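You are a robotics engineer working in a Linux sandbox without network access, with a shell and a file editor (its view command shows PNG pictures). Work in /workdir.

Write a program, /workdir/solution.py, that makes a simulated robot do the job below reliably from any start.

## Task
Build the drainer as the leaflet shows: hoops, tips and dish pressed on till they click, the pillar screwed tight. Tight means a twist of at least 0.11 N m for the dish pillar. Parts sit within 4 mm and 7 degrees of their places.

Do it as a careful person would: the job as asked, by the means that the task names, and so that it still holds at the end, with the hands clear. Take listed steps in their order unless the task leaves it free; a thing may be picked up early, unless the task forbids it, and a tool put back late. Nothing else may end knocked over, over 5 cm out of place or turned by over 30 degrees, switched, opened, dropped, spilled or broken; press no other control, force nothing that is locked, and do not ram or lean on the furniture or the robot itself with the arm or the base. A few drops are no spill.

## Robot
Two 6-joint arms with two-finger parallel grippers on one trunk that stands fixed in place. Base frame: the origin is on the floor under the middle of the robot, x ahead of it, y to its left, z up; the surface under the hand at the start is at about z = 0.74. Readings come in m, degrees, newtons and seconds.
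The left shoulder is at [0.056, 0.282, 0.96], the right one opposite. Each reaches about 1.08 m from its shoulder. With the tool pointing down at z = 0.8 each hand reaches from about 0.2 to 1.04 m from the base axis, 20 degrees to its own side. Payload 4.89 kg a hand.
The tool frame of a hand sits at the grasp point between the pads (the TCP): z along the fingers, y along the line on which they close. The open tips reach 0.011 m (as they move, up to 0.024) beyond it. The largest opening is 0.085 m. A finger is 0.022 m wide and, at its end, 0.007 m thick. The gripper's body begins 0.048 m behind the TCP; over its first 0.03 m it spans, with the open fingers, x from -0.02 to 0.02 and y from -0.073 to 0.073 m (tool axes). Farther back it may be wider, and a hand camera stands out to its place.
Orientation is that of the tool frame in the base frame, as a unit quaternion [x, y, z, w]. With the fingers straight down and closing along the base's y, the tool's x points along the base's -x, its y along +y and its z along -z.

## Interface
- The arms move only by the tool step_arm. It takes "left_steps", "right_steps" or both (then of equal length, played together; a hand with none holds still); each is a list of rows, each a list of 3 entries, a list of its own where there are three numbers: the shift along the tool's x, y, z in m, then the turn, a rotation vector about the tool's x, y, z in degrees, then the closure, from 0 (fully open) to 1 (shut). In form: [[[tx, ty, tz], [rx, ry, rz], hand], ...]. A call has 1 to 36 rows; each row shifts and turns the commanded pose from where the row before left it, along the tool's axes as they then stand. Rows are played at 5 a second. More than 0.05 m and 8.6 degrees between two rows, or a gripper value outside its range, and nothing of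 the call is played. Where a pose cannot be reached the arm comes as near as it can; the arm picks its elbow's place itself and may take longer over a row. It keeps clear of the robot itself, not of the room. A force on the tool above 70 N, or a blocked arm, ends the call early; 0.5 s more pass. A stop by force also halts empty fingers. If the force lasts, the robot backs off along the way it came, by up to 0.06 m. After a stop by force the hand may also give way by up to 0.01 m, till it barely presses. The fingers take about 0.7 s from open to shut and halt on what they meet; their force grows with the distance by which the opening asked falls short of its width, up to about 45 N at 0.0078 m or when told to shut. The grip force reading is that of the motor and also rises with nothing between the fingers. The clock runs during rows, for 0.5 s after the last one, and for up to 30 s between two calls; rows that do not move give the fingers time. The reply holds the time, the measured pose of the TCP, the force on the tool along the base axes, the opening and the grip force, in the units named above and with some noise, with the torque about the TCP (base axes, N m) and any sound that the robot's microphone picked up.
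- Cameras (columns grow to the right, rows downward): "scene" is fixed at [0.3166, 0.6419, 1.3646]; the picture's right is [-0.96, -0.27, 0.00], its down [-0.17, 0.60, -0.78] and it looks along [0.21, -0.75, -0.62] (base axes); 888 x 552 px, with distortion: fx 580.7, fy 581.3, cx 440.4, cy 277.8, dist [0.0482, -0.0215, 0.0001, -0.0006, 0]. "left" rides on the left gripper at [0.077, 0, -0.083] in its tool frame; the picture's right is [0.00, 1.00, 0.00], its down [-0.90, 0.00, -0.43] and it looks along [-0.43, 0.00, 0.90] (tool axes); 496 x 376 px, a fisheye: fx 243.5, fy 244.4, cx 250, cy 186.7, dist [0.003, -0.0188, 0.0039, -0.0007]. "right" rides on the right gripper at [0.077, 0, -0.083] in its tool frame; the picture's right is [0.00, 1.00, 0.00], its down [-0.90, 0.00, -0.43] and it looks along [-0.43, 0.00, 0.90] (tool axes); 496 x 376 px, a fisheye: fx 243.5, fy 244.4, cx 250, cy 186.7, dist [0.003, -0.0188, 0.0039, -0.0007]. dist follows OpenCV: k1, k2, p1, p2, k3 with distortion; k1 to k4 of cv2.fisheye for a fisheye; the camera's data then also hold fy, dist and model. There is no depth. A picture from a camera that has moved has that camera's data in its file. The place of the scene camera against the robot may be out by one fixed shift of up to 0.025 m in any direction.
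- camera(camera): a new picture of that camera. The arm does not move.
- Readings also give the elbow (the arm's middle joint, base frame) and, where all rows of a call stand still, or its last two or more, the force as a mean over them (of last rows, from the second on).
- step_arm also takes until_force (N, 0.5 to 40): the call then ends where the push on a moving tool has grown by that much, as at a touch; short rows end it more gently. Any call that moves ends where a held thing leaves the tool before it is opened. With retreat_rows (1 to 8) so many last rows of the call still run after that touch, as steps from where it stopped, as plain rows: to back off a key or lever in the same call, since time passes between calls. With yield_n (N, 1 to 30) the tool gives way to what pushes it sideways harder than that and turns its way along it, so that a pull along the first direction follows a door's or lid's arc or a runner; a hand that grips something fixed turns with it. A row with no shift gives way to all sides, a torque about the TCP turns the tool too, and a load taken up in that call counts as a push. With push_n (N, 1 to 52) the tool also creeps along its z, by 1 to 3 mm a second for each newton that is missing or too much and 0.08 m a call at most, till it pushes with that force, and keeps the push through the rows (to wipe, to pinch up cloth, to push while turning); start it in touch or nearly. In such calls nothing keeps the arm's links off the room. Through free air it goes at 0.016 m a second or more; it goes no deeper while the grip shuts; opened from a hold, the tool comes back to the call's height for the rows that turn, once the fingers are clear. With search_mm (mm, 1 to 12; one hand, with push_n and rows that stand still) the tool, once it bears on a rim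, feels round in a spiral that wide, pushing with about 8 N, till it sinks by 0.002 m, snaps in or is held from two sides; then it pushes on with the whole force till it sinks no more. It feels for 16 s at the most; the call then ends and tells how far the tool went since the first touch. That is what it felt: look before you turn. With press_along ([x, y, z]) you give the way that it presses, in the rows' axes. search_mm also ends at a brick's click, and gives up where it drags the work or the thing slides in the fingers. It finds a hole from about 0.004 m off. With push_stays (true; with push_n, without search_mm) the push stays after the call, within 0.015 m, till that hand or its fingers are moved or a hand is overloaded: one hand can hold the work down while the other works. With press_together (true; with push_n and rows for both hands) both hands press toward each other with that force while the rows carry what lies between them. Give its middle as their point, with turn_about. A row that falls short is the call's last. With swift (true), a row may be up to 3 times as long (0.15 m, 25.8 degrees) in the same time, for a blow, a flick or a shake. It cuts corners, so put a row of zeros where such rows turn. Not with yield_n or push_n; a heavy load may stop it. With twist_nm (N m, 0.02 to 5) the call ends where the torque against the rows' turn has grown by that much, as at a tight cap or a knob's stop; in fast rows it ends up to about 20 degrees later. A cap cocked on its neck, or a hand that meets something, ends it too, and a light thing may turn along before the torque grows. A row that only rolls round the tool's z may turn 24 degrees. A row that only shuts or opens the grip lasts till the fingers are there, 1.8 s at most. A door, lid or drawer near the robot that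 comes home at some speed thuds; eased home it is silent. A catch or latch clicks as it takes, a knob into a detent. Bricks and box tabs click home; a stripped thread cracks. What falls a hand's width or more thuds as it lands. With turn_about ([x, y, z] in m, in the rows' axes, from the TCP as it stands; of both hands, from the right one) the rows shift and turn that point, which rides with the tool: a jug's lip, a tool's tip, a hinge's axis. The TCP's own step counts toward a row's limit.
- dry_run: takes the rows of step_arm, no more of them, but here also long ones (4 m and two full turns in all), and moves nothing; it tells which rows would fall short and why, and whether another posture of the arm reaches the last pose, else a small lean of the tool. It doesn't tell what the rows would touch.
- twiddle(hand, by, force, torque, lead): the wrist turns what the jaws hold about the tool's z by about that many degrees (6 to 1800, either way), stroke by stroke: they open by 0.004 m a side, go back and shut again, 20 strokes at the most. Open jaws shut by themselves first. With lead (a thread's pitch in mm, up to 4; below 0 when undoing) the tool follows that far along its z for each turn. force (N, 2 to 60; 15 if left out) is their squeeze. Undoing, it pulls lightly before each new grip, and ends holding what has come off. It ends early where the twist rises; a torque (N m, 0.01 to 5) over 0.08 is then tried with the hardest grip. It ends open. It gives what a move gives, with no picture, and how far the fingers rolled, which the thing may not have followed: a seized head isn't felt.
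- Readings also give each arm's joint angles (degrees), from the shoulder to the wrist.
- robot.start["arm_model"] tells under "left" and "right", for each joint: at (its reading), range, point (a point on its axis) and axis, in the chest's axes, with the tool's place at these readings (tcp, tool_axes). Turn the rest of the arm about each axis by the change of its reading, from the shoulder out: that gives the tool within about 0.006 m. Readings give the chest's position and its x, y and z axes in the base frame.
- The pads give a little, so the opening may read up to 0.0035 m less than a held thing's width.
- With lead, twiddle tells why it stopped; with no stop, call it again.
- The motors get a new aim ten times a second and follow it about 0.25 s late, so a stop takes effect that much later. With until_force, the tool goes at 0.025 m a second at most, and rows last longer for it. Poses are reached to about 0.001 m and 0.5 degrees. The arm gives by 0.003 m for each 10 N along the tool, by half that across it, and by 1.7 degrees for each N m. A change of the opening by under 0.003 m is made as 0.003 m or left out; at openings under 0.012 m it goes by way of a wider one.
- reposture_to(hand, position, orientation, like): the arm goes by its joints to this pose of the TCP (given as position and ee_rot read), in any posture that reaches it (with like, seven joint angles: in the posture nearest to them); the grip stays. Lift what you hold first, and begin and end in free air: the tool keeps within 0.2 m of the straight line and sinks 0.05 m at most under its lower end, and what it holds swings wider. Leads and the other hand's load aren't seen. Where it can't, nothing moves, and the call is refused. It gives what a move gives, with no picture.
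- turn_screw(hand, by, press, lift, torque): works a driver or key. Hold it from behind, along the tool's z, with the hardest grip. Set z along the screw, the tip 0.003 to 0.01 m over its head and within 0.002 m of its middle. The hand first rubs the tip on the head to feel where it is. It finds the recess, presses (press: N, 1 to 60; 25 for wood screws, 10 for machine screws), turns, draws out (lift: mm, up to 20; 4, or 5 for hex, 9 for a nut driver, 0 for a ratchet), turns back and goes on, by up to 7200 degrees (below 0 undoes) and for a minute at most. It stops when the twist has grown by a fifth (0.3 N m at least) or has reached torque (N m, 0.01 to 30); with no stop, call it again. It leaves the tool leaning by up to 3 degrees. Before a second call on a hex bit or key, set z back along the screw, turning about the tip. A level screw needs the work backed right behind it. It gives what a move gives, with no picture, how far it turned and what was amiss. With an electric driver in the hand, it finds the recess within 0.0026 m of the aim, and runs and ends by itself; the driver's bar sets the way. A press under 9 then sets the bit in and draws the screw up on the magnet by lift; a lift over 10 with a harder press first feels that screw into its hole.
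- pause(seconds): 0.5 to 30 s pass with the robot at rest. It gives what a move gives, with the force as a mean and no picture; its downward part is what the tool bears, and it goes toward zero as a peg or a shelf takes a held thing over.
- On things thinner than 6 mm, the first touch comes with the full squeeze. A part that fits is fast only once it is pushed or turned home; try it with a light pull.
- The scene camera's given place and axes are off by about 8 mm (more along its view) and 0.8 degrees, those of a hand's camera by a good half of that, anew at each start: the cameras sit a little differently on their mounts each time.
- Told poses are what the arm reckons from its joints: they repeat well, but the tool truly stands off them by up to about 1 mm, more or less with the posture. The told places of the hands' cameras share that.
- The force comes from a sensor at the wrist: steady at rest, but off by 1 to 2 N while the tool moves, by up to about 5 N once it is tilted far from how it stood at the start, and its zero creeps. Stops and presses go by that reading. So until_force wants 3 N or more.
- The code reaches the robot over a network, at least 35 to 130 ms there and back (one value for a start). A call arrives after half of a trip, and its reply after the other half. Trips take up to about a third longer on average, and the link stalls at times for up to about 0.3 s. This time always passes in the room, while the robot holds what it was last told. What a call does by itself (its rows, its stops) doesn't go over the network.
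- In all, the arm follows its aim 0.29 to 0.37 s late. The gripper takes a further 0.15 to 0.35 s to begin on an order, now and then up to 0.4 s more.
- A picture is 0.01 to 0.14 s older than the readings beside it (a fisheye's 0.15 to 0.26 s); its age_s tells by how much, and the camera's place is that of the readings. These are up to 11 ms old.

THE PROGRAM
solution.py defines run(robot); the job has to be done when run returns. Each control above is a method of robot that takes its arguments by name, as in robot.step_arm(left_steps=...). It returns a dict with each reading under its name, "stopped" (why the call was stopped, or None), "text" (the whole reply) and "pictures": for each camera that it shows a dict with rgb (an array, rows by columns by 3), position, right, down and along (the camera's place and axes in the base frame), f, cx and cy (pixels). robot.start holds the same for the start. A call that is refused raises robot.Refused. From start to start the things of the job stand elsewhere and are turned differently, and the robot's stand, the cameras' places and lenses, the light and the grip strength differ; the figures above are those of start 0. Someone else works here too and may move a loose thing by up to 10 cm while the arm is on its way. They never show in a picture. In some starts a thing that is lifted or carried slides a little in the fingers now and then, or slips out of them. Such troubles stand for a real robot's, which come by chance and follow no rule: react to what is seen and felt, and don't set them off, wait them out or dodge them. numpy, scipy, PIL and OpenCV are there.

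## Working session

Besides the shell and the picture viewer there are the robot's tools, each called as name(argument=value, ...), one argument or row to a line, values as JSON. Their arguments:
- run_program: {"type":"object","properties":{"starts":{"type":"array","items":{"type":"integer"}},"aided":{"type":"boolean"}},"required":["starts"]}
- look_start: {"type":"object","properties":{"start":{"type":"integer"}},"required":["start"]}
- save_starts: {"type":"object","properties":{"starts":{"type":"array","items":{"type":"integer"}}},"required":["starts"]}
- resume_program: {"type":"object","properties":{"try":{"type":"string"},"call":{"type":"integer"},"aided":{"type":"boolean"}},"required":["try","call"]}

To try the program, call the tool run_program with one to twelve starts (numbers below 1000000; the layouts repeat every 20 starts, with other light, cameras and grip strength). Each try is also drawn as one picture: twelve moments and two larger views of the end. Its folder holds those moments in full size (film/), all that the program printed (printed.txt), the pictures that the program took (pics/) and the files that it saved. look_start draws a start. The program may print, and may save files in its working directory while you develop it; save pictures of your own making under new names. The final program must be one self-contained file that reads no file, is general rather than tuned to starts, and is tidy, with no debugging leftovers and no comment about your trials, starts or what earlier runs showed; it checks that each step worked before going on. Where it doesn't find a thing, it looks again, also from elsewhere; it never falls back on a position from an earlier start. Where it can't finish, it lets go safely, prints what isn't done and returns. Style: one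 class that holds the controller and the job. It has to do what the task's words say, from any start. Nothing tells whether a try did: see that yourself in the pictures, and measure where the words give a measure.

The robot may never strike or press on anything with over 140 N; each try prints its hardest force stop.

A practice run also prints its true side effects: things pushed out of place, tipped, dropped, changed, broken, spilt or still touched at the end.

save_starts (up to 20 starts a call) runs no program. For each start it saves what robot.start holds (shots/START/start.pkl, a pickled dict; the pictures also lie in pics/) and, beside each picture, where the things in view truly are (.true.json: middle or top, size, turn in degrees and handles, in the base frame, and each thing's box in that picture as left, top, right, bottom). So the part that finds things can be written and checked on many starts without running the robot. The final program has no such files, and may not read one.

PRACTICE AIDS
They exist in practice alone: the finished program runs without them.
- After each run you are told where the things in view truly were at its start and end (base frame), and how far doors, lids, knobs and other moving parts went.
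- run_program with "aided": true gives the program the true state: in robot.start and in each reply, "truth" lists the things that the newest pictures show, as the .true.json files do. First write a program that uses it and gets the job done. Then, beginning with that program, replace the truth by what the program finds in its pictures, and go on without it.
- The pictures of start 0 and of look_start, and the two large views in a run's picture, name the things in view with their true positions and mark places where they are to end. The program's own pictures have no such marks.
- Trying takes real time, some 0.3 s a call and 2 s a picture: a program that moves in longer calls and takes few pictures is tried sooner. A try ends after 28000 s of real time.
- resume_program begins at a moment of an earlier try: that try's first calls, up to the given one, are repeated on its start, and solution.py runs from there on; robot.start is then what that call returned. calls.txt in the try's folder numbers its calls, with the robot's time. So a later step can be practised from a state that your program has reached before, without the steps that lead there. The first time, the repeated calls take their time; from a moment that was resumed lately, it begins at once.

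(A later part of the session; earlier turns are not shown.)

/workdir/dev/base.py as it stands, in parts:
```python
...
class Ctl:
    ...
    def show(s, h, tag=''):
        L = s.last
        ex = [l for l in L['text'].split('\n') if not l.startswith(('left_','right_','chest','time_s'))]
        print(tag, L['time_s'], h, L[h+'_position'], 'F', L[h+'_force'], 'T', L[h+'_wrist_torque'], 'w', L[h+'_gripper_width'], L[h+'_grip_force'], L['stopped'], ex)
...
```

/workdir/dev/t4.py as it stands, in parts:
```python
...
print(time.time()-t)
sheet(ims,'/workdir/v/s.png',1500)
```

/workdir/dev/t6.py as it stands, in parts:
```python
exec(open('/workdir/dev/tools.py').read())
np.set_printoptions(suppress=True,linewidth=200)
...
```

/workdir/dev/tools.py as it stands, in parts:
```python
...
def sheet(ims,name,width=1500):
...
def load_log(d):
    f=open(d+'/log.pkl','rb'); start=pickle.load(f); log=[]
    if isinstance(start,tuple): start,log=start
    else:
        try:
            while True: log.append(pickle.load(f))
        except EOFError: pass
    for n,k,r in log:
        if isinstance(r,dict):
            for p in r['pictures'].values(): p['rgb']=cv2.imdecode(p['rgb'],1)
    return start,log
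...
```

run_program(
  starts=[1,3,7,13],
)

```text
start 1: the program ran to its end; ended at 98 s after 52 calls; force stops 0; side effects: none; picture: runs/005_start1/film.png
truly, at the start (base frame, m): cup peg middle [0.781, -0.028, 0.787], turned -78.0 degrees; cup peg middle [0.499, -0.127, 0.787], turned 144.0 degrees; cup peg middle [0.625, -0.202, 0.787], turned -177.0 degrees; cup peg middle [0.499, -0.052, 0.787], turned 98.0 degrees; chopstick cup middle [0.652, -0.316, 0.78], turned 32.0 degrees; cup divider middle [0.828, -0.235, 0.787], turned -2.0 degrees; plate hoop middle [0.474, 0.305, 0.776], turned -158.0 degrees; plate hoop middle [0.538, 0.263, 0.776], turned -172.0 degrees; plate hoop middle [0.588, 0.277, 0.776], turned 171.0 degrees; plate hoop middle [0.628, 0.294, 0.776], turned -180.0 degrees; plate hoop middle [0.688, 0.254, 0.776], turned 155.0 degrees; plate hoop middle [0.756, 0.267, 0.776], turned -171.0 degrees; peg tip middle [0.684, 0.352, 0.751], turned -109.0 degrees; peg tip middle [0.498, 0.03, 0.751], turned -88.0 degrees; peg tip middle [0.412, -0.104, 0.751], turned 129.0 degrees; peg tip middle [0.472, 0.217, 0.751], turned 103.0 degrees
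truly, at the end (base frame, m): cup peg middle [0.781, -0.028, 0.787], turned -78.0 degrees; cup peg middle [0.499, -0.127, 0.787], turned 144.0 degrees; cup peg middle [0.625, -0.202, 0.787], turned -177.0 degrees; cup peg middle [0.499, -0.052, 0.787], turned 98.0 degrees; chopstick cup middle [0.652, -0.316, 0.78], turned 32.0 degrees; cup divider middle [0.828, -0.235, 0.787], turned -2.0 degrees; plate hoop middle [0.474, 0.305, 0.776], turned -158.0 degrees; plate hoop middle [0.538, 0.263, 0.776], turned -172.0 degrees; plate hoop middle [0.588, 0.277, 0.776], turned 171.0 degrees; plate hoop middle [0.628, 0.294, 0.776], turned -180.0 degrees; plate hoop middle [0.69, 0.036, 0.764], turned -90.0 degrees; plate hoop middle [0.756, 0.267, 0.776], turned -171.0 degrees; peg tip middle [0.684, 0.352, 0.751], turned -109.0 degrees; peg tip middle [0.498, 0.03, 0.751], turned -88.0 degrees; peg tip middle [0.412, -0.104, 0.751], turned 129.0 degrees; peg tip middle [0.472, 0.217, 0.751], turned 103.0 degrees
tray (array([0.639, 0.029, 0.738]), np.float64(0.8))
calibrated right [-1.3 -0.8  0.6] [0.6398 0.0298 0.74  ] 0.82
calibrated left [-1.1 -1.6  1.7] [0.6405 0.0297 0.74  ] 0.81
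  part divider [ 0.829 -0.235] 0.97 True
  part dish [ 0.457 -0.222] 0.97 True
  part peg [ 0.626 -0.202] 0.96 True
  part tip [0.498 0.03 ] 0.94 True
  part tip [0.472 0.216] 0.93 True
  part peg [ 0.5   -0.052] 0.93 True
  part peg [ 0.781 -0.028] 0.93 True
  part peg [ 0.499 -0.128] 0.93 True
  part tip [0.684 0.352] 0.92 True
  part tip [ 0.413 -0.104] 0.92 True
  part hoop [0.475 0.305] 0.91 True
  part hoop [0.756 0.267] 0.89 True
  part hoop [0.689 0.255] 0.88 True
  part hoop [0.538 0.264] 0.87 True
  part hoop [0.629 0.293] 0.85 True
  part hoop [0.588 0.278] 0.85 True
  part cup [ 0.652 -0.316] 0.82 True
  part pillar [ 0.424 -0.   ] 0.76 False
== checkpoint 46
pick hoop left [0.689 0.255] yaw 64 to 0 cost 0.3 t 82.0
   confirm hoop 0.88 370 [-0.6 -0.9  0. ]
   width 0.01 40.5 [0.9, 0.1, 1.0]
   held 0.87 207 [ 0.13 -0.21 -0.15  0.01 -0.08  0.39] [0.26 0.17 0.47 0.22 0.26 0.36]
      #52 step_arm {} 98.4 ['stopped in row 11 (left hand): the held thing left the tool; the commanded pose is now the measured one']
Traceback (most recent call last):
  File "solution.py", line 1199, in run
    b.build()
    ~~~~~~~^^
  File "solution.py", line 1145, in build
    self.fill(site)
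    ~~~~~~~~~^^^^^^
  File "solution.py", line 1137, in fill
    self.insert(site, plan)
    ~~~~~~~~~~~^^^^^^^^^^^^
  File "solution.py", line 1087, in insert
    view = self.carry(shift(z=site.entry + 0.012) @ plan.goal)
  File "solution.py", line 1042, in carry
    self.travel(hand, goal @ inverse(self.held.pose))
    ~~~~~~~~~~~^^^^^^^^^^^^^^^^^^^^^^^^^^^^^^^^^^^^^^
  File "solution.py", line 872, in travel
    self.move(hand, *stops, goal)
    ~~~~~~~~~^^^^^^^^^^^^^^^^^^^^
  File "solution.py", line 847, in move
    raise RuntimeError(f"the {hand} arm was stopped: {stopped}")
RuntimeError: the left arm was stopped: stopped in row 11 (left hand): the held thing left the tool; the commanded pose is now the measured one

real 281 s, cpu 7 s, calls 52

start 3: the program ran to its end; ended at 339 s after 180 calls; force stops 0; side effects: none; picture: runs/005_start3/film.png
truly, at the start (base frame, m): cup peg middle [0.778, 0.129, 0.787], turned -159.0 degrees; cup peg middle [0.466, -0.288, 0.787], turned 71.0 degrees; cup peg middle [0.653, -0.259, 0.787], turned -118.0 degrees; cup peg middle [0.786, -0.06, 0.787], turned 25.0 degrees; chopstick cup middle [0.738, -0.227, 0.78], turned 36.0 degrees; cup divider middle [0.584, -0.201, 0.787], turned 62.0 degrees; plate hoop middle [0.486, 0.339, 0.776], turned -170.0 degrees; plate hoop middle [0.501, 0.212, 0.776], turned -178.0 degrees; plate hoop middle [0.583, 0.265, 0.776], turned -165.0 degrees; plate hoop middle [0.641, 0.295, 0.776], turned -175.0 degrees; plate hoop middle [0.681, 0.293, 0.776], turned 176.0 degrees; plate hoop middle [0.794, 0.247, 0.776], turned -177.0 degrees; peg tip middle [0.49, 0.136, 0.751], turned -90.0 degrees; peg tip middle [0.559, 0.356, 0.751], turned -60.0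 degrees; peg tip middle [0.475, -0.218, 0.751], turned -100.0 degrees; peg tip middle [0.666, -0.17, 0.751], turned 100.0 degrees
truly, at the end (base frame, m): cup peg middle [0.778, 0.129, 0.787], turned -159.0 degrees; cup peg middle [0.466, -0.288, 0.787], turned 71.0 degrees; cup peg middle [0.653, -0.259, 0.787], turned -118.0 degrees; cup peg middle [0.786, -0.06, 0.787], turned 25.0 degrees; chopstick cup middle [0.688, -0.077, 0.788], turned 0.0 degrees; cup divider middle [0.521, -0.172, 0.787], turned 58.0 degrees; plate hoop middle [0.665, 0.018, 0.785], turned -90.0 degrees; plate hoop middle [0.665, 0.051, 0.785], turned -90.0 degrees; plate hoop middle [0.665, -0.015, 0.785], turned -90.0 degrees; plate hoop middle [0.665, 0.117, 0.785], turned -90.0 degrees; plate hoop middle [0.665, 0.15, 0.785], turned 90.0 degrees; plate hoop middle [0.665, 0.084, 0.785], turned -90.0 degrees; peg tip middle [0.49, 0.136, 0.751], turned -90.0 degrees; peg tip middle [0.559, 0.356, 0.751], turned -60.0 degrees; peg tip middle [0.475, -0.218, 0.751], turned -100.0 degrees; peg tip middle [0.666, -0.17, 0.751], turned 100.0 degrees
f left 0.72 0.32
   move off left 0.41 0.28
   move off left 0.91 0.28
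      #151 step_arm {'until_force': 5} 261.9 ["stopped in row 3 (left hand): the force on the tool changed by as much as was asked; the commanded pose now lies on the row's line, as far along as the tool got"]
   felt [ 0.5 -0.1  6.5] [-0.4, 0.6, -0.7] False
      #152 step_arm {'push_n': 10, 'search_mm': 3} 279.2 ['the left tool went since the first touch: [-0.0037, 0.0004, -0.0052]']
   searched [-3.7  0.4  0.8] [4.2, -5.0, 7.5] False
   pressed [-3.8  0.7  0.7] [3.0, -3.6, 14.1] False
      #154 step_arm {'push_n': 30} 283.8 ['heard: snap']
   pressed [-3.3 -0.4 -0.4] [1.8, -5.6, 28.1] False
   pressed [-3.2 -0.3 -1.4] [-2.9, -3.9, 46.9] False
   move off left 22.39 1.23
   tray 0.74 1927 [-3.01 -0.95  0.    0.06  0.03  0.09]
   seated 0.85 176 [-0.08  0.24  0.73 -0.29 -0.04 -0.  ]
== checkpoint 159
pick cup right [ 0.739 -0.227] yaw -54 to -90 cost 0.5 t 290.7
   confirm cup 0.7 742 [-1.1  1.7  0. ]
   width 0.056 38.0 [-0.6, -0.4, 0.7]
   held 0.79 675 [-1.22  0.2   0.66  0.1  -0.52  0.17] [0.15 0.24 0.12 0.19 0.1  0.22]
   held 0.87 662 [ 0.07  0.02 -0.1  -0.02 -0.07  0.04] [0.12 0.16 0.11 0.13 0.09 0.18]
   tray 0.78 1118 [-1.62  0.06 -0.57 -0.16 -0.18  0.21]
   move off right 0.58 0.29
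   move off right 0.61 0.47
   move off right 0.95 0.31
      #172 step_arm {'until_force': 5} 313.2 ["stopped in row 4 (right hand): the force on the tool changed by as much as was asked; the commanded pose now lies on the row's line, as far along as the tool got"]
   felt [-0.1 -0.3  9.5] [0.6, -0.6, -0.6] False
      #173 step_arm {'push_n': 10, 'search_mm': 3} 331.2 ['the right tool went since the first touch: [0.001, -0.0014, -0.0006]']
   searched [ 1.8 -1.3 -0.7] [-4.7, 0.9, 8.1] False
   move off right 3.78 0.0
   tray 0.78 1173 [-0.3  -1.66  0.06 -0.12 -0.11 -0.23]
   seated 0.86 654 [ 1.26 -0.11  0.55 -1.28  0.74 -0.48]
== checkpoint 177
pick divider right [ 0.585 -0.202] yaw -57 to -30 cost 11.5 t 335.7
   confirm divider 0.0 307 [0. 0. 0.]
Traceback (most recent call last):
  File "solution.py", line 1199, in run
    b.build()
    ~~~~~~~^^
  File "solution.py", line 1145, in build
    self.fill(site)
    ~~~~~~~~~^^^^^^
  File "solution.py", line 1136, in fill
    self.pick(plan)
    ~~~~~~~~~^^^^^^
  File "solution.py", line 1025, in pick
    raise RuntimeError(f"the {part.kind} is not where it was")
RuntimeError: the divider is not where it was

real 1033 s, cpu 14 s, calls 180

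start 7: the program ran to its end; ended at 765 s after 376 calls; force stops 0; side effects: none; picture: runs/005_start7/film.png
truly, at the start (base frame, m): cup peg middle [0.38, -0.215, 0.787], turned -106.0 degrees; cup peg middle [0.566, -0.393, 0.787], turned -117.0 degrees; cup peg middle [0.73, -0.2, 0.787], turned 5.0 degrees; cup peg middle [0.656, -0.443, 0.787], turned -104.0 degrees; chopstick cup middle [0.894, -0.345, 0.78], turned -151.0 degrees; cup divider middle [0.665, -0.358, 0.787], turned 45.0 degrees; plate hoop middle [0.44, 0.026, 0.776], turned 175.0 degrees; plate hoop middle [0.494, 0.132, 0.776], turned 180.0 degrees; plate hoop middle [0.536, 0.1, 0.776], turned -174.0 degrees; plate hoop middle [0.601, 0.12, 0.776], turned 178.0 degrees; plate hoop middle [0.638, 0.135, 0.776], turned -180.0 degrees; plate hoop middle [0.744, 0.148, 0.776], turned 178.0 degrees; peg tip middle [0.742, 0.043, 0.751], turned -133.0 degrees; peg tip middle [0.497, 0.27, 0.751], turned -104.0 degrees; peg tip middle [0.365, 0.111, 0.751], turned 21.0 degrees; peg tip middle [0.461, -0.454, 0.751], turned -129.0 degrees
truly, at the end (base frame, m): cup peg middle [0.517, -0.178, 0.795], turned -102.0 degrees; cup peg middle [0.515, -0.122, 0.795], turned -117.0 degrees; cup peg middle [0.514, -0.066, 0.795], turned 5.0 degrees; cup peg middle [0.513, -0.01, 0.795], turned -102.0 degrees; chopstick cup middle [0.634, -0.23, 0.788], turned -88.0 degrees; cup divider middle [0.634, -0.23, 0.799], turned 1.0 degrees; plate hoop middle [0.61, -0.169, 0.785], turned 91.0 degrees; plate hoop middle [0.608, -0.07, 0.785], turned 91.0 degrees; plate hoop middle [0.609, -0.103, 0.785], turned -89.0 degrees; plate hoop middle [0.608, -0.037, 0.785],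 turned 91.0 degrees; plate hoop middle [0.607, -0.004, 0.785], turned 91.0 degrees; plate hoop middle [0.61, -0.136, 0.785], turned 91.0 degrees; peg tip middle [0.515, -0.122, 0.844], turned -142.0 degrees; peg tip middle [0.513, -0.01, 0.844], turned -101.0 degrees; peg tip middle [0.517, -0.178, 0.844], turned 38.0 degrees; peg tip middle [0.514, -0.066, 0.844], turned -142.0 degrees
lse
   pressed [ 1.6  1.  -0.6] [-1.6, -0.7, 31.0] False
   pressed [  2.4   0.5 -22.6] [-1.0, -1.1, 30.0] False
   move off right 12.18 0.58
   tray 0.8 890 [ 0.16  0.35 -0.47 -0.02 -0.06 -0.  ]
   seated 0.85 88 [ 0.21 -0.04  0.19 -0.01 -0.02  0.  ]
== checkpoint 337
pick tip right [ 0.461 -0.455] yaw 0 to 1 cost 2.0 t 697.6
   confirm tip 0.89 120 [-0.3  1.1  0. ]
   width 0.0189 47.9 [0.6, 0.9, 1.4]
   held 0.81 64 [ 0.14  0.63  0.33  0.01 -0.04 -0.  ] [0.37 0.28 0.43 0.3  0.3  1.  ]
   held 0.74 42 [-0.18 -0.02  0.16 -0.01 -0.17 -0.  ] [0.41 0.25 0.54 0.3  0.98 0.3 ]
   tray 0.84 933 [-0.04 -0.44  0.39  0.03 -0.11 -0.07]
   host 0.43 140 [ 0.06  0.38 -0.03 -0.09  0.    0.  ]
   move off right 0.75 0.22
   move off right 1.07 0.22
   move off right 0.88 0.66
      #349 step_arm {'until_force': 5} 717.4 ["stopped in row 5 (right hand): the force on the tool changed by as much as was asked; the commanded pose now lies on the row's line, as far along as the tool got"]
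   felt [0.1 0.4 1.4] [0.1, 0.6, 1.6] False
   pressed [0.8 1.  1.2] [-0.4, -0.6, 14.4] False
      #351 step_arm {'push_n': 30} 722.2 ['heard: snap']
   pressed [ 1.2  1.3 -0. ] [-1.5, -1.6, 30.5] False
   pressed [  1.7   1.  -25.3] [0.1, -1.2, 28.0] False
   move off right 11.99 0.47
   tray 0.79 992 [ 0.09 -0.06  0.1   0.03 -0.04  0.06]
   seated 0.82 121 [ 0.42  0.28  0.36 -0.08 -0.    0.  ]
== checkpoint 356
pick tip right [0.498 0.27 ] yaw -30 to -29 cost 2.2 t 729.4
   confirm tip 0.89 120 [-1.   0.3  0. ]
   width 0.0189 46.5 [0.6, 0.6, 1.3]
   held 0.81 63 [-0.22  0.34  0.25  0.01 -0.03 -0.  ] [0.37 0.26 0.42 0.3  0.3  1.  ]
   held 0.77 51 [-0.15 -0.01  0.21 -0.01 -0.18 -0.  ] [0.4  0.22 0.53 0.3  0.97 0.3 ]
   tray 0.78 662 [ 0.    0.22  0.27  0.01  0.01 -0.11]
   host 0.47 145 [ 0.3   0.51 -0.04 -0.12  0.09  0.  ]
   move off right 0.47 0.25
      #367 step_arm {'until_force': 5} 747.4 ["stopped in row 5 (right hand): the force on the tool changed by as much as was asked; the commanded pose now lies on the row's line, as far along as the tool got"]
   felt [ 0.5 -0.3  0.8] [0.9, 1.0, 2.0] False
   pressed [0.9 0.1 0.6] [0.6, 0.0, 14.8] False
      #369 step_arm {'push_n': 30} 752.2 ['heard: snap']
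   pressed [ 1.3  0.7 -0.7] [-0.7, -2.0, 30.1] False
   pressed [  1.7   0.7 -26.6] [-0.7, -2.3, 27.8] False
   move off right 12.06 0.41
   tray 0.79 703 [ 0.41 -0.01 -0.    0.01  0.01  0.06]
   seated 0.9 134 [ 0.5   0.03 -0.49 -0.05  0.02  0.01]
real 2396 s, cpu 20 s, calls 376

start 13: the program ran to its end; ended at 400 s after 218 calls; force stops 0; side effects: none; picture: runs/005_start13/film.png
truly, at the start (base frame, m): cup peg middle [0.744, 0.11, 0.787], turned 67.0 degrees; cup peg middle [0.591, -0.224, 0.787], turned 171.0 degrees; cup peg middle [0.682, -0.119, 0.787], turned 111.0 degrees; cup peg middle [0.418, -0.181, 0.787], turned 178.0 degrees; chopstick cup middle [0.569, -0.152, 0.78], turned -87.0 degrees; cup divider middle [0.474, -0.21, 0.787], turned 88.0 degrees; plate hoop middle [0.454, 0.215, 0.776], turned 177.0 degrees; plate hoop middle [0.422, 0.359, 0.776], turned 170.0 degrees; plate hoop middle [0.482, 0.34, 0.776], turned -175.0 degrees; plate hoop middle [0.573, 0.38, 0.776], turned 147.0 degrees; plate hoop middle [0.634, 0.33, 0.776], turned 180.0 degrees; plate hoop middle [0.676, 0.365, 0.776], turned 171.0 degrees; peg tip middle [0.526, 0.265, 0.751], turned 1.0 degrees; peg tip middle [0.393, 0.143, 0.751], turned -82.0 degrees; peg tip middle [0.366, 0.327, 0.751], turned 58.0 degrees; peg tip middle [0.393, -0.001, 0.751], turned -18.0 degrees
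truly, at the end (base frame, m): cup peg middle [0.744, 0.11, 0.787], turned 67.0 degrees; cup peg middle [0.591, -0.224, 0.787], turned 171.0 degrees; cup peg middle [0.682, -0.119, 0.787], turned 111.0 degrees; cup peg middle [0.418, -0.181, 0.787], turned 178.0 degrees; chopstick cup middle [0.635, -0.023, 0.788], turned -88.0 degrees; cup divider middle [0.636, -0.024, 0.799], turned 92.0 degrees; plate hoop middle [0.61, 0.071, 0.785], turned 92.0 degrees; plate hoop middle [0.605, 0.203, 0.785], turned 92.0 degrees; plate hoop middle [0.608, 0.104, 0.785], turned -88.0 degrees; plate hoop middle [0.611, 0.038, 0.785], turned 92.0 degrees; plate hoop middle [0.606, 0.17, 0.785], turned 92.0 degrees; plate hoop middle [0.607, 0.137, 0.785], turned 92.0 degrees; peg tip middle [0.526, 0.265, 0.751], turned 1.0 degrees; peg tip middle [0.393, 0.143, 0.751], turned -82.0 degrees; peg tip middle [0.393, -0.001, 0.751], turned -18.0 degrees; dish pillar middle [0.657, 0.326, 0.772], turned 90.0 degrees
heckpoint 177
pick divider left [ 0.475 -0.21 ] yaw -2 to 2 cost 10.5 t 336.8
   confirm divider 0.95 322 [0.  1.2 0. ]
   width 0.0159 37.3 [-0.1, 0.0, 0.2]
   held 0.94 253 [-0.76  0.05  0.46  0.19 -0.15 -0.19] [0.18 0.13 0.33 0.18 0.2  0.49]
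   held 0.94 221 [ 0.42 -0.04  0.46  0.14  0.01 -0.01] [0.19 0.14 0.4  0.17 0.27 0.27]
   tray 0.76 1579 [-0.4   0.71  1.26 -0.2   0.1   0.46]
   host 0.63 204 [-0.13 -0.31 -0.17  0.04 -0.06  0.31]
   move off left 0.59 0.48
   move off left 0.63 0.4
   move off left 0.84 0.34
   felt [ 1.1 -0.9 -0.5] [-0.3, -0.1, 4.0] False
   tray 0.74 1446 [ 0.37  0.11 -0.57 -0.18  0.12 -0.04]
   seated 0.82 134 [-0.03 -0.46  2.46  0.78 -0.13 -0.16]
== checkpoint 193
lean cost 5.820282144947956
pick pillar left [0.393 0.07 ] yaw 14 to 14 cost 0.0 t 362.2
   confirm pillar 0.95 263 [-0.7  1.  -0.3]
   width 0.0276 29.6 [0.4, 0.1, 0.5]
   held 0.92 180 [-0.06 -0.51  0.2  -0.   -0.03  0.11] [0.21 0.23 0.35 0.3  0.26 0.33]
   held 0.75 180 [-0.5   0.01  0.61 -0.    0.71  0.01] [0.25 0.17 0.51 0.3  0.65 0.22]
      #202 step_arm {'until_force': 3} 377.9 ["stopped in row 5 (left hand): the force on the tool changed by as much as was asked; the commanded pose now lies on the row's line, as far along as the tool got"]
   confirm pillar 0.94 264 [-0.5 -0.5 -0.5]
== checkpoint 205
pick pillar left [0.586 0.319] yaw 14 to 0 cost 0.1 t 380.5
   confirm pillar 0.95 288 [-0.7  0.1  0.4]
   width 0.0279 34.1 [-0.8, -1.2, 0.7]
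   held 0.92 262 [-0.35  0.14  0.46  0.01  0.03 -0.  ] [0.21 0.15 0.25 0.29 0.29 0.4 ]
   held 0.25 251 [ 0.    0.35  0.44  0.2   0.65 -0.19] [0.57 0.22 0.4  0.26 0.85 0.27]
      #215 step_arm {'until_force': 3} 396.5 ["stopped in row 4 (left hand): the force on the tool changed by as much as was asked; the commanded pose now lies on the row's line, as far along as the tool got"]
   confirm pillar 0.22 295 [ 0.5 -0.4  0. ]
Traceback (most recent call last):
  File "solution.py", line 1199, in run
    b.build()
    ~~~~~~~^^
  File "solution.py", line 1145, in build
    self.fill(site)
    ~~~~~~~~~^^^^^^
  File "solution.py", line 1131, in fill
    return self.stand_up(loose[0])
           ~~~~~~~~~~~~~^^^^^^^^^^
  File "solution.py", line 1082, in stand_up
    self.set_down(plan.goal)
    ~~~~~~~~~~~~~^^^^^^^^^^^
  File "solution.py", line 1063, in set_down
    raise RuntimeError(f"the {part.kind} did not stay where it was put")
RuntimeError: the pillar did not stay where it was put

real 1201 s, cpu 17 s, calls 218
```

```bash
cd /workdir && grep -v "move off\|^  part" runs/005_start7/printed.txt | cut -c1-170 | sed 's/\["stopped in row \([0-9]*\).*/stop \1/' | awk '/checkpoint/{n++} n<=3 || (n>=7 && n<=15)' | head -190
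```

```text
tray (array([ 0.587, -0.114,  0.736]), np.float64(0.69))
calibrated right [ 1.  -3.8  2.1] [ 0.5896 -0.1203  0.74  ] 0.77
calibrated left [-4.4  3.1 -3.2] [ 0.5906 -0.1206  0.74  ] 0.73
== checkpoint 44
pick hoop left [0.441 0.025] yaw 85 to 0 cost 0.5 t 85.6
   confirm hoop 0.78 344 [0.2 0.7 0. ]
   width 0.0099 59.0 [-0.4, -0.9, 0.1]
   held 0.86 207 [ 0.2  -0.25 -0.2   0.14  0.03  0.13] [0.27 0.2  0.47 0.2  0.24 0.4 ]
   held 0.43 59 [ 0.03  0.07  0.    0.07 -0.08  0.03] [0.62 0.24 0.67 0.22 0.58 0.29]
   tray 0.75 4000 [ 0.57  0.53  0.16 -0.04 -0.04  0.04]
      #55 step_arm {'until_force': 5} 113.7 stop 4
   felt [-0.3 -0.1  1.5] [0.0, -0.3, 1.9] False
   pressed [-0.  -0.4  1.3] [-2.2, 1.4, 14.3] False
      #57 step_arm {'push_n': 30} 118.6 ['heard: snap']
   pressed [-0.4  0.   0.3] [-4.9, 5.6, 29.8] False
   pressed [-0.4 -0.1  0.2] [-9.2, 9.9, 48.8] False
   tray 0.73 3930 [-0.13 -0.23 -0.1   0.02  0.06  0.05]
   seated 0.81 124 [ 0.07  0.1  -0.07 -0.06  0.2  -0.1 ]
== checkpoint 62
pick hoop left [0.746 0.147] yaw 88 to 0 cost 5.1 t 126.0
   confirm hoop 0.85 362 [-0.4  2.2  0. ]
   width 0.0099 58.5 [0.2, -0.7, -0.1]
   held 0.75 205 [-0.19 -0.62 -0.1   0.01 -0.09 -0.06] [0.25 0.2  0.47 0.19 0.25 0.4 ]
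   held 0.6 39 [ 0.06  0.   -0.   -0.   -0.15 -0.  ] [0.62 0.24 0.68 0.22 0.59 0.29]
   tray 0.72 3698 [-0.07  0.28 -0.04 -0.04 -0.02 -0.04]
      #75 step_arm {'until_force': 5} 147.9 stop 4
   felt [-0.  -0.6  1.7] [0.2, -1.1, 1.0] False
      #76 step_arm {'push_n': 15} 150.3 ['heard: snap']
   pressed [-0.  -0.2  0.4] [-3.0, 2.3, 14.0] False
   pressed [-0.  -0.2  0.4] [-6.9, 5.3, 29.6] False
   pressed [-0.  -0.2  0.4] [-10.9, 9.2, 47.8] False
   tray 0.73 3678 [-0.05 -0.35  0.1   0.07 -0.    0.02]
   seated 0.82 122 [ 0.14  0.18 -1.13 -0.14  0.23 -0.07]
== checkpoint 82
pick hoop left [0.537 0.1  ] yaw -83 to 0 cost 5.5 t 160.2
   confirm hoop 0.8 356 [ 0.1 -0.7  0. ]
   width 0.0099 58.4 [0.1, -0.8, 1.2]
   held 0.81 209 [-0.03 -0.74 -0.15  0.03 -0.06  0.13] [0.27 0.2  0.47 0.21 0.25 0.39]
   held 0.38 54 [ 0.1   0.12  0.03  0.13 -0.25  0.05] [0.62 0.24 0.68 0.22 0.58 0.29]
   tray 0.78 3269 [-0.03 -0.03 -0.01  0.03 -0.05 -0.04]
      #93 step_arm {'until_force': 5} 179.7 stop 5
   felt [ 0.  -0.1  1.8] [0.5, -0.7, 1.9] False
   pressed [ 0.6 -0.2  1.4] [-1.3, 1.2, 14.7] False
      #95 step_arm {'push_n': 30} 184.5 ['heard: snap']
   pressed [0.  0.3 0.5] [-5.7, 5.0, 29.0] False
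   pressed [0.  0.3 0.4] [-9.5, 7.8, 48.1] False
   tray 0.76 3224 [ 0.13 -0.09 -0.01 -0.01  0.04  0.05]
   seated 0.87 163 [-0.07  0.15 -1.94 -0.19 -0.04 -0.05]
== checkpoint 156
pick cup right [ 0.893 -0.344] yaw 30 to 90 cost 1.0 t 291.3
   confirm cup 0.77 705 [ 0.1 -1.2  0. ]
   width 0.0561 51.1 [-0.8, 0.4, 1.5]
   held 0.81 649 [-0.69  0.33  0.49  0.01 -0.59  0.04] [0.18 0.21 0.12 0.17 0.11 0.24]
   held 0.84 631 [ 0.51  0.09 -0.22  0.03  0.19  0.03] [0.14 0.16 0.12 0.14 0.1  0.19]
   tray 0.8 722 [-1.63  0.04 -0.53 -0.01 -0.03  0.16]
      #167 step_arm {'until_force': 5} 314.1 stop 3
   felt [-0.  -0.4  9.1] [-0.2, 0.2, -0.3] False
      #168 step_arm {'push_n': 10, 'search_mm': 3} 329.9 ['the right tool went since the first touch: [-0.0061, -0.0051, -0.0002]']
   searched [-5.9 -5.5  0.2] [5.1, -6.0, 4.9] False
   tray 0.84 895 [-7.92 -5.93  0.34 -0.01  0.01  1.24]
   seated 0.86 614 [ 0.37 -0.22  0.12  0.76 -0.06  0.46]
== checkpoint 172
pick divider right [ 0.665 -0.358] yaw 0 to -44 cost 10.8 t 335.0
   confirm divider 0.95 280 [-1.1 -0.2  0. ]
   width 0.0155 48.6 [0.0, 0.0, 1.5]
   held 0.94 232 [-0.38  0.2   0.56  0.1  -0.23  0.06] [0.2  0.14 0.36 0.16 0.18 0.4 ]
   held 0.94 225 [-0.16 -0.01  0.35  0.07  0.08 -0.03] [0.21 0.14 0.44 0.15 0.24 0.25]
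   tray 0.78 1511 [ 0.26 -0.02  0.23 -0.2   0.15  0.16]
   host 0.78 171 [-0.39 -0.14 -0.02  0.   -0.05 -0.07]
      #184 step_arm {'until_force': 5} 356.8 stop 18
   felt [0.5 0.2 0.8] [-0.2, 0.6, 1.7] False
   tray 0.73 1531 [ 0.05  0.54 -0.17 -0.1   0.16  0.12]
   seated 0.62 99 [-0.16 -0.09  1.43  0.2  -0.27 -0.  ]
== checkpoint 187
pick pillar right [ 0.385 -0.451] yaw -120 to -120 cost 0.3 t 359.6
   confirm pillar 0.68 245 [-0.5 -0.5 -0.4]
   width 0.0279 46.4 [-1.3, 0.6, 1.0]
   held 0.5 120 [ 0.    0.13  0.08 -0.   -0.01 -0.02] [0.38 0.57 0.48 0.3  0.29 0.79]
   held 0.74 120 [ 0.65  0.02  1.28 -0.02  1.37 -0.02] [0.49 0.2  0.49 0.27 0.37 0.26]
      #196 step_arm {'until_force': 3} 377.2 stop 4
   confirm pillar 0.9 138 [-0.6 -0.2  0. ]
== checkpoint 199
pick pillar right [ 0.817 -0.433] yaw 0 to 2 cost 0.0 t 380.2
   confirm pillar 0.91 187 [-0.9 -0.3  0. ]
   width 0.018 42.1 [-0.2, 0.3, 0.7]
   held 0.52 134 [-1.91 -0.27  0.16 -0.06 -0.07 -0.06] [0.3  0.17 0.47 0.29 0.29 0.99]
   held 0.16 127 [-0.19  0.04 -0.02 -0.03  0.06 -0.  ] [0.4  0.25 0.6  0.25 0.61 0.3 ]
   tray 0.9 995 [-0.76  0.03  0.2   0.07 -0.13 -0.22]
      #211 step_arm {'until_force': 5} 401.8 stop 5
   felt [ 0.3 -0.1  5.3] [0.4, 0.5, 1.2] False
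      #212 twiddle {'hand': 'right', 'by': 1080, 'force': 25, 'torque': 0.16, 'lead': 1.5} 468.2 ['fingers rolled: 1050.0', 'strokes: 7']
   twiddled [ 0.8 -0.2 -0.1] [-0.3, 0.4, 0.4] False
      #213 twiddle {'hand': 'right', 'by': 1080, 'force': 25, 'torque': 0.16, 'lead': 1.5} 490.8 ['fingers rolled: 18.0', 'strokes: 2', 'stopped: the twist at the wrist r
   twiddled [ 1.1 -0.3 -0.1] [0.0, 0.6, 0.7] False
   tray 0.9 1114 [-0.2  -0.55  0.07 -0.08 -0.15 -0.07]
   seated 0.2 182 [ 0.12 -0.18 -0.87 -0.07 -0.09  0.  ]
== checkpoint 216
pick dish left [ 0.389 -0.309] yaw -30 to -29 cost 0.5 t 493.4
   confirm dish 0.95 299 [0.8 0.3 0. ]
   width 0.0555 46.0 [-0.3, -1.4, 1.1]
   held 0.94 233 [ 0.1  -0.61  0.73 -0.01  0.06  0.  ] [0.21 0.13 0.22 0.28 0.27 0.92]
   held 0.93 232 [-0.23  0.11  0.43 -0.07  0.5   0.01] [0.36 0.13 0.33 0.28 0.56 0.3 ]
   tray 0.83 1038 [ 1.21 -0.47  0.13  0.04 -0.02 -0.17]
   host 0.08 83 [ 0.24 -0.19  0.04  0.    0.    0.  ]
      #230 step_arm {'until_force': 5} 521.0 stop 5
   felt [ 0.2 -0.2  5.8] [-0.1, -1.2, -0.6] False
   pressed [ 0.5 -0.2 -0.8] [-2.5, 2.3, 14.1] False
   pressed [ 0.6 -0.2 -1. ] [-5.4, 6.6, 29.0] False
      #233 step_arm {'push_n': 48} 528.2 ['heard: snap']
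   pressed [  2.3  -1.3 -12.7] [-2.1, 7.1, 39.4] False
   tray 0.75 1185 [ 0.02  0.05  0.01  0.05 -0.05  0.02]
   seated 0.96 323 [ 0.46  0.21 -1.36  0.14  0.21 -0.02]
== checkpoint 237
pick peg left [ 0.381 -0.216] yaw -90 to -89 cost 0.2 t 533.2
   confirm peg 0.81 173 [0.2 0.3 0. ]
   width 0.0139 44.1 [-0.5, -1.0, 0.4]
   held 0.67 120 [-0.2   0.32  0.03  0.16 -0.11  0.  ] [0.33 0.2  0.47 0.19 0.28 1.  ]
   held 0.55 112 [-0.05 -0.37  0.18 -0.17 -0.52 -0.  ] [0.46 0.18 0.62 0.17 0.44 0.3 ]
   tray 0.62 1348 [ 0.02 -0.7   0.09 -0.08  0.09 -0.  ]
      #248 step_arm {'until_force': 5} 551.3 stop 6
   felt [ 0.5  0.4 -0.7] [-0.3, 0.5, 1.4] False
   tray 0.61 1321 [ 0.12  0.51  0.37 -0.07  0.12  0.07]
   seated 0.59 154 [-0.14 -0.08 -2.38 -0.17 -0.27  0.  ]
== checkpoint 251
pick peg right [ 0.567 -0.393] yaw 60 to 61 cost 0.4 t 554.3
   confirm peg 0.74 186 [-0.6  0.2  0. ]
   width 0.0139 43.2 [0.4, 0.7, 1.2]
   held 0.75 146 [ 0.13  0.17  0.05 -0.31 -0.06 -0.02] [0.3  0.17 0.46 0.18 0.29 1.  ]
   held 0.5 102 [0.03 0.14 0.04 0.03 0.07 0.  ] [0.39 0.18 0.63 0.29 0.98 0.3 ]
   tray 0.73 1112 [-1.47  0.51 -0.43  0.01  0.06  0.17]
      #263 step_arm {'until_force': 5} 579.5 stop 6
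   felt [ 0.4 -0.  -0.9] [0.7, 0.6, 1.9] False
   tray 0.77 1234 [ 0.06 -0.11  0.09  0.06  0.04 -0.02]
   seated 0.51 144 [-0.16  0.14 -2.91  0.13 -0.09  0.  ]
== checkpoint 266
pick peg right [ 0.731 -0.199] yaw 60 to 61 cost 0.1 t 582.5
   confirm peg 0.86 188 [-0.7 -0.9  0. ]
   width 0.0139 45.0 [-0.1, 0.7, 1.2]
   held 0.81 139 [-0.62 -0.07  0.28 -0.   -0.28 -0.03] [0.35 0.17 0.42 0.24 0.25 1.  ]
   held 0.53 128 [-0.15  0.14  0.16  0.04 -0.91  0.  ] [0.4  0.18 0.61 0.23 0.43 0.3 ]
   tray 0.69 1417 [ 0.2   0.18  0.08  0.03 -0.01 -0.01]
      #278 step_arm {'until_force': 5} 602.1 stop 6
   felt [ 0.4  0.  -1.4] [0.6, 0.1, 1.2] False
   tray 0.71 1500 [ 0.2  -0.52 -0.07  0.02  0.08 -0.02]
   seated 0.54 182 [-0.    0.39 -1.56  0.31 -0.16 -0.  ]
== checkpoint 281
pick peg right [ 0.656 -0.443] yaw 60 to 61 cost 0.1 t 605.2
   confirm peg 0.66 185 [-1.2 -0.4  0. ]
   width 0.0139 44.9 [0.9, 0.4, 1.3]
   held 0.77 145 [-0.65 -0.2   0.14 -0.17 -0.12  0.  ] [0.32 0.16 0.45 0.16 0.28 1.  ]
   held 0.59 138 [-0.05  0.18  0.1  -0.12 -0.64  0.  ] [0.38 0.17 0.6  0.15 0.47 0.3 ]
   tray 0.71 1370 [-0.05  0.4  -0.25  0.   -0.12 -0.08]
      #294 step_arm {'until_force': 5} 627.8 stop 6
   felt [-0.1 -0.1 -0.5] [0.3, 0.2, 2.0] False
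   tray 0.68 1397 [ 0.09 -0.11  0.1  -0.03 -0.01  0.11]
   seated 0.7 181 [ 0.21  0.27 -1.32  0.5  -0.09 -0.  ]
```

View /workdir/runs/005_start7/film.png

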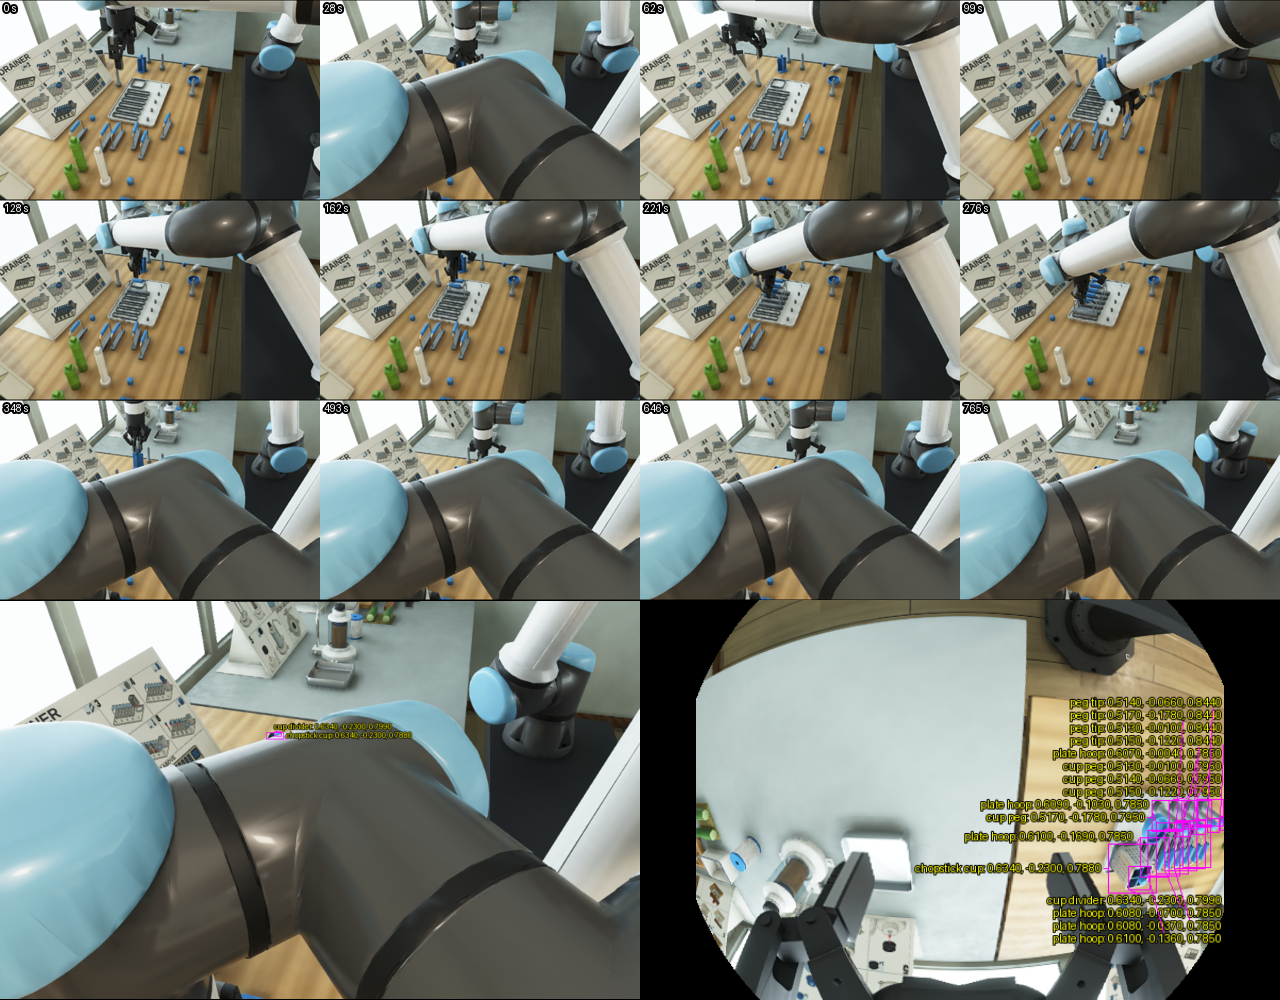

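```bash
cd /workdir && ls runs/005_start1/film | head -20; cat > dev/show.py <<'EOF'
# show.py rundir call[:x0,y0,x1,y1] ... -> v/s.png  (pictures of the given calls, turned upright)
exec(open('/workdir/dev/tools.py').read())
ims=[]
for a in sys.argv[1:]:
    if a.startswith('runs'): start,log=load_log('/workdir/'+a); first=first_call('/workdir/'+a); continue
    n,_,box=a.partition(':'); n=int(n)-first
    while log[n-1][0]!='camera': n-=1
    im=list(log[n-1][2]['pictures'].values())[0]['rgb'][::-1,::-1]
    if box:
        x0,y0,x1,y1=map(int,box.split(',')); im=cv2.resize(im[y0:y1,x0:x1],None,fx=372/(y1-y0),fy=372/(y1-y0),interpolation=cv2.INTER_CUBIC)
    im=im.copy(); cv2.putText(im,str(n+first),(4,20),0,.6,(255,255,0),2); ims.append(im)
sheet(ims,'/workdir/v/s.png',1500)
EOF
cat >> dev/tools.py <<'EOF'
def first_call(d):
    for l in open(d+'/printed.txt'):
        if l.startswith('resumed'): return int(l.strip().split('_')[-1][:-4])
    return 0
EOF
python dev/show.py runs/005_start7 196:140,90,360,290 199:140,90,360,290 206:140,90,360,290 210:140,90,360,290 216:140,90,360,290 229:140,90,360,290 runs/005_start13 215:140,90,360,290 218:140,90,360,290 runs/005_start7 55:140,90,360,290  167:140,90,360,290 248:140,90,360,290 348:140,90,360,290
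```

```text
00_0s.png
01_6s.png
02_19s.png
03_28s.png
04_33s.png
05_46s.png
06_54s.png
07_68s.png
08_73s.png
09_78s.png
10_98s.png
11_98s.png
```

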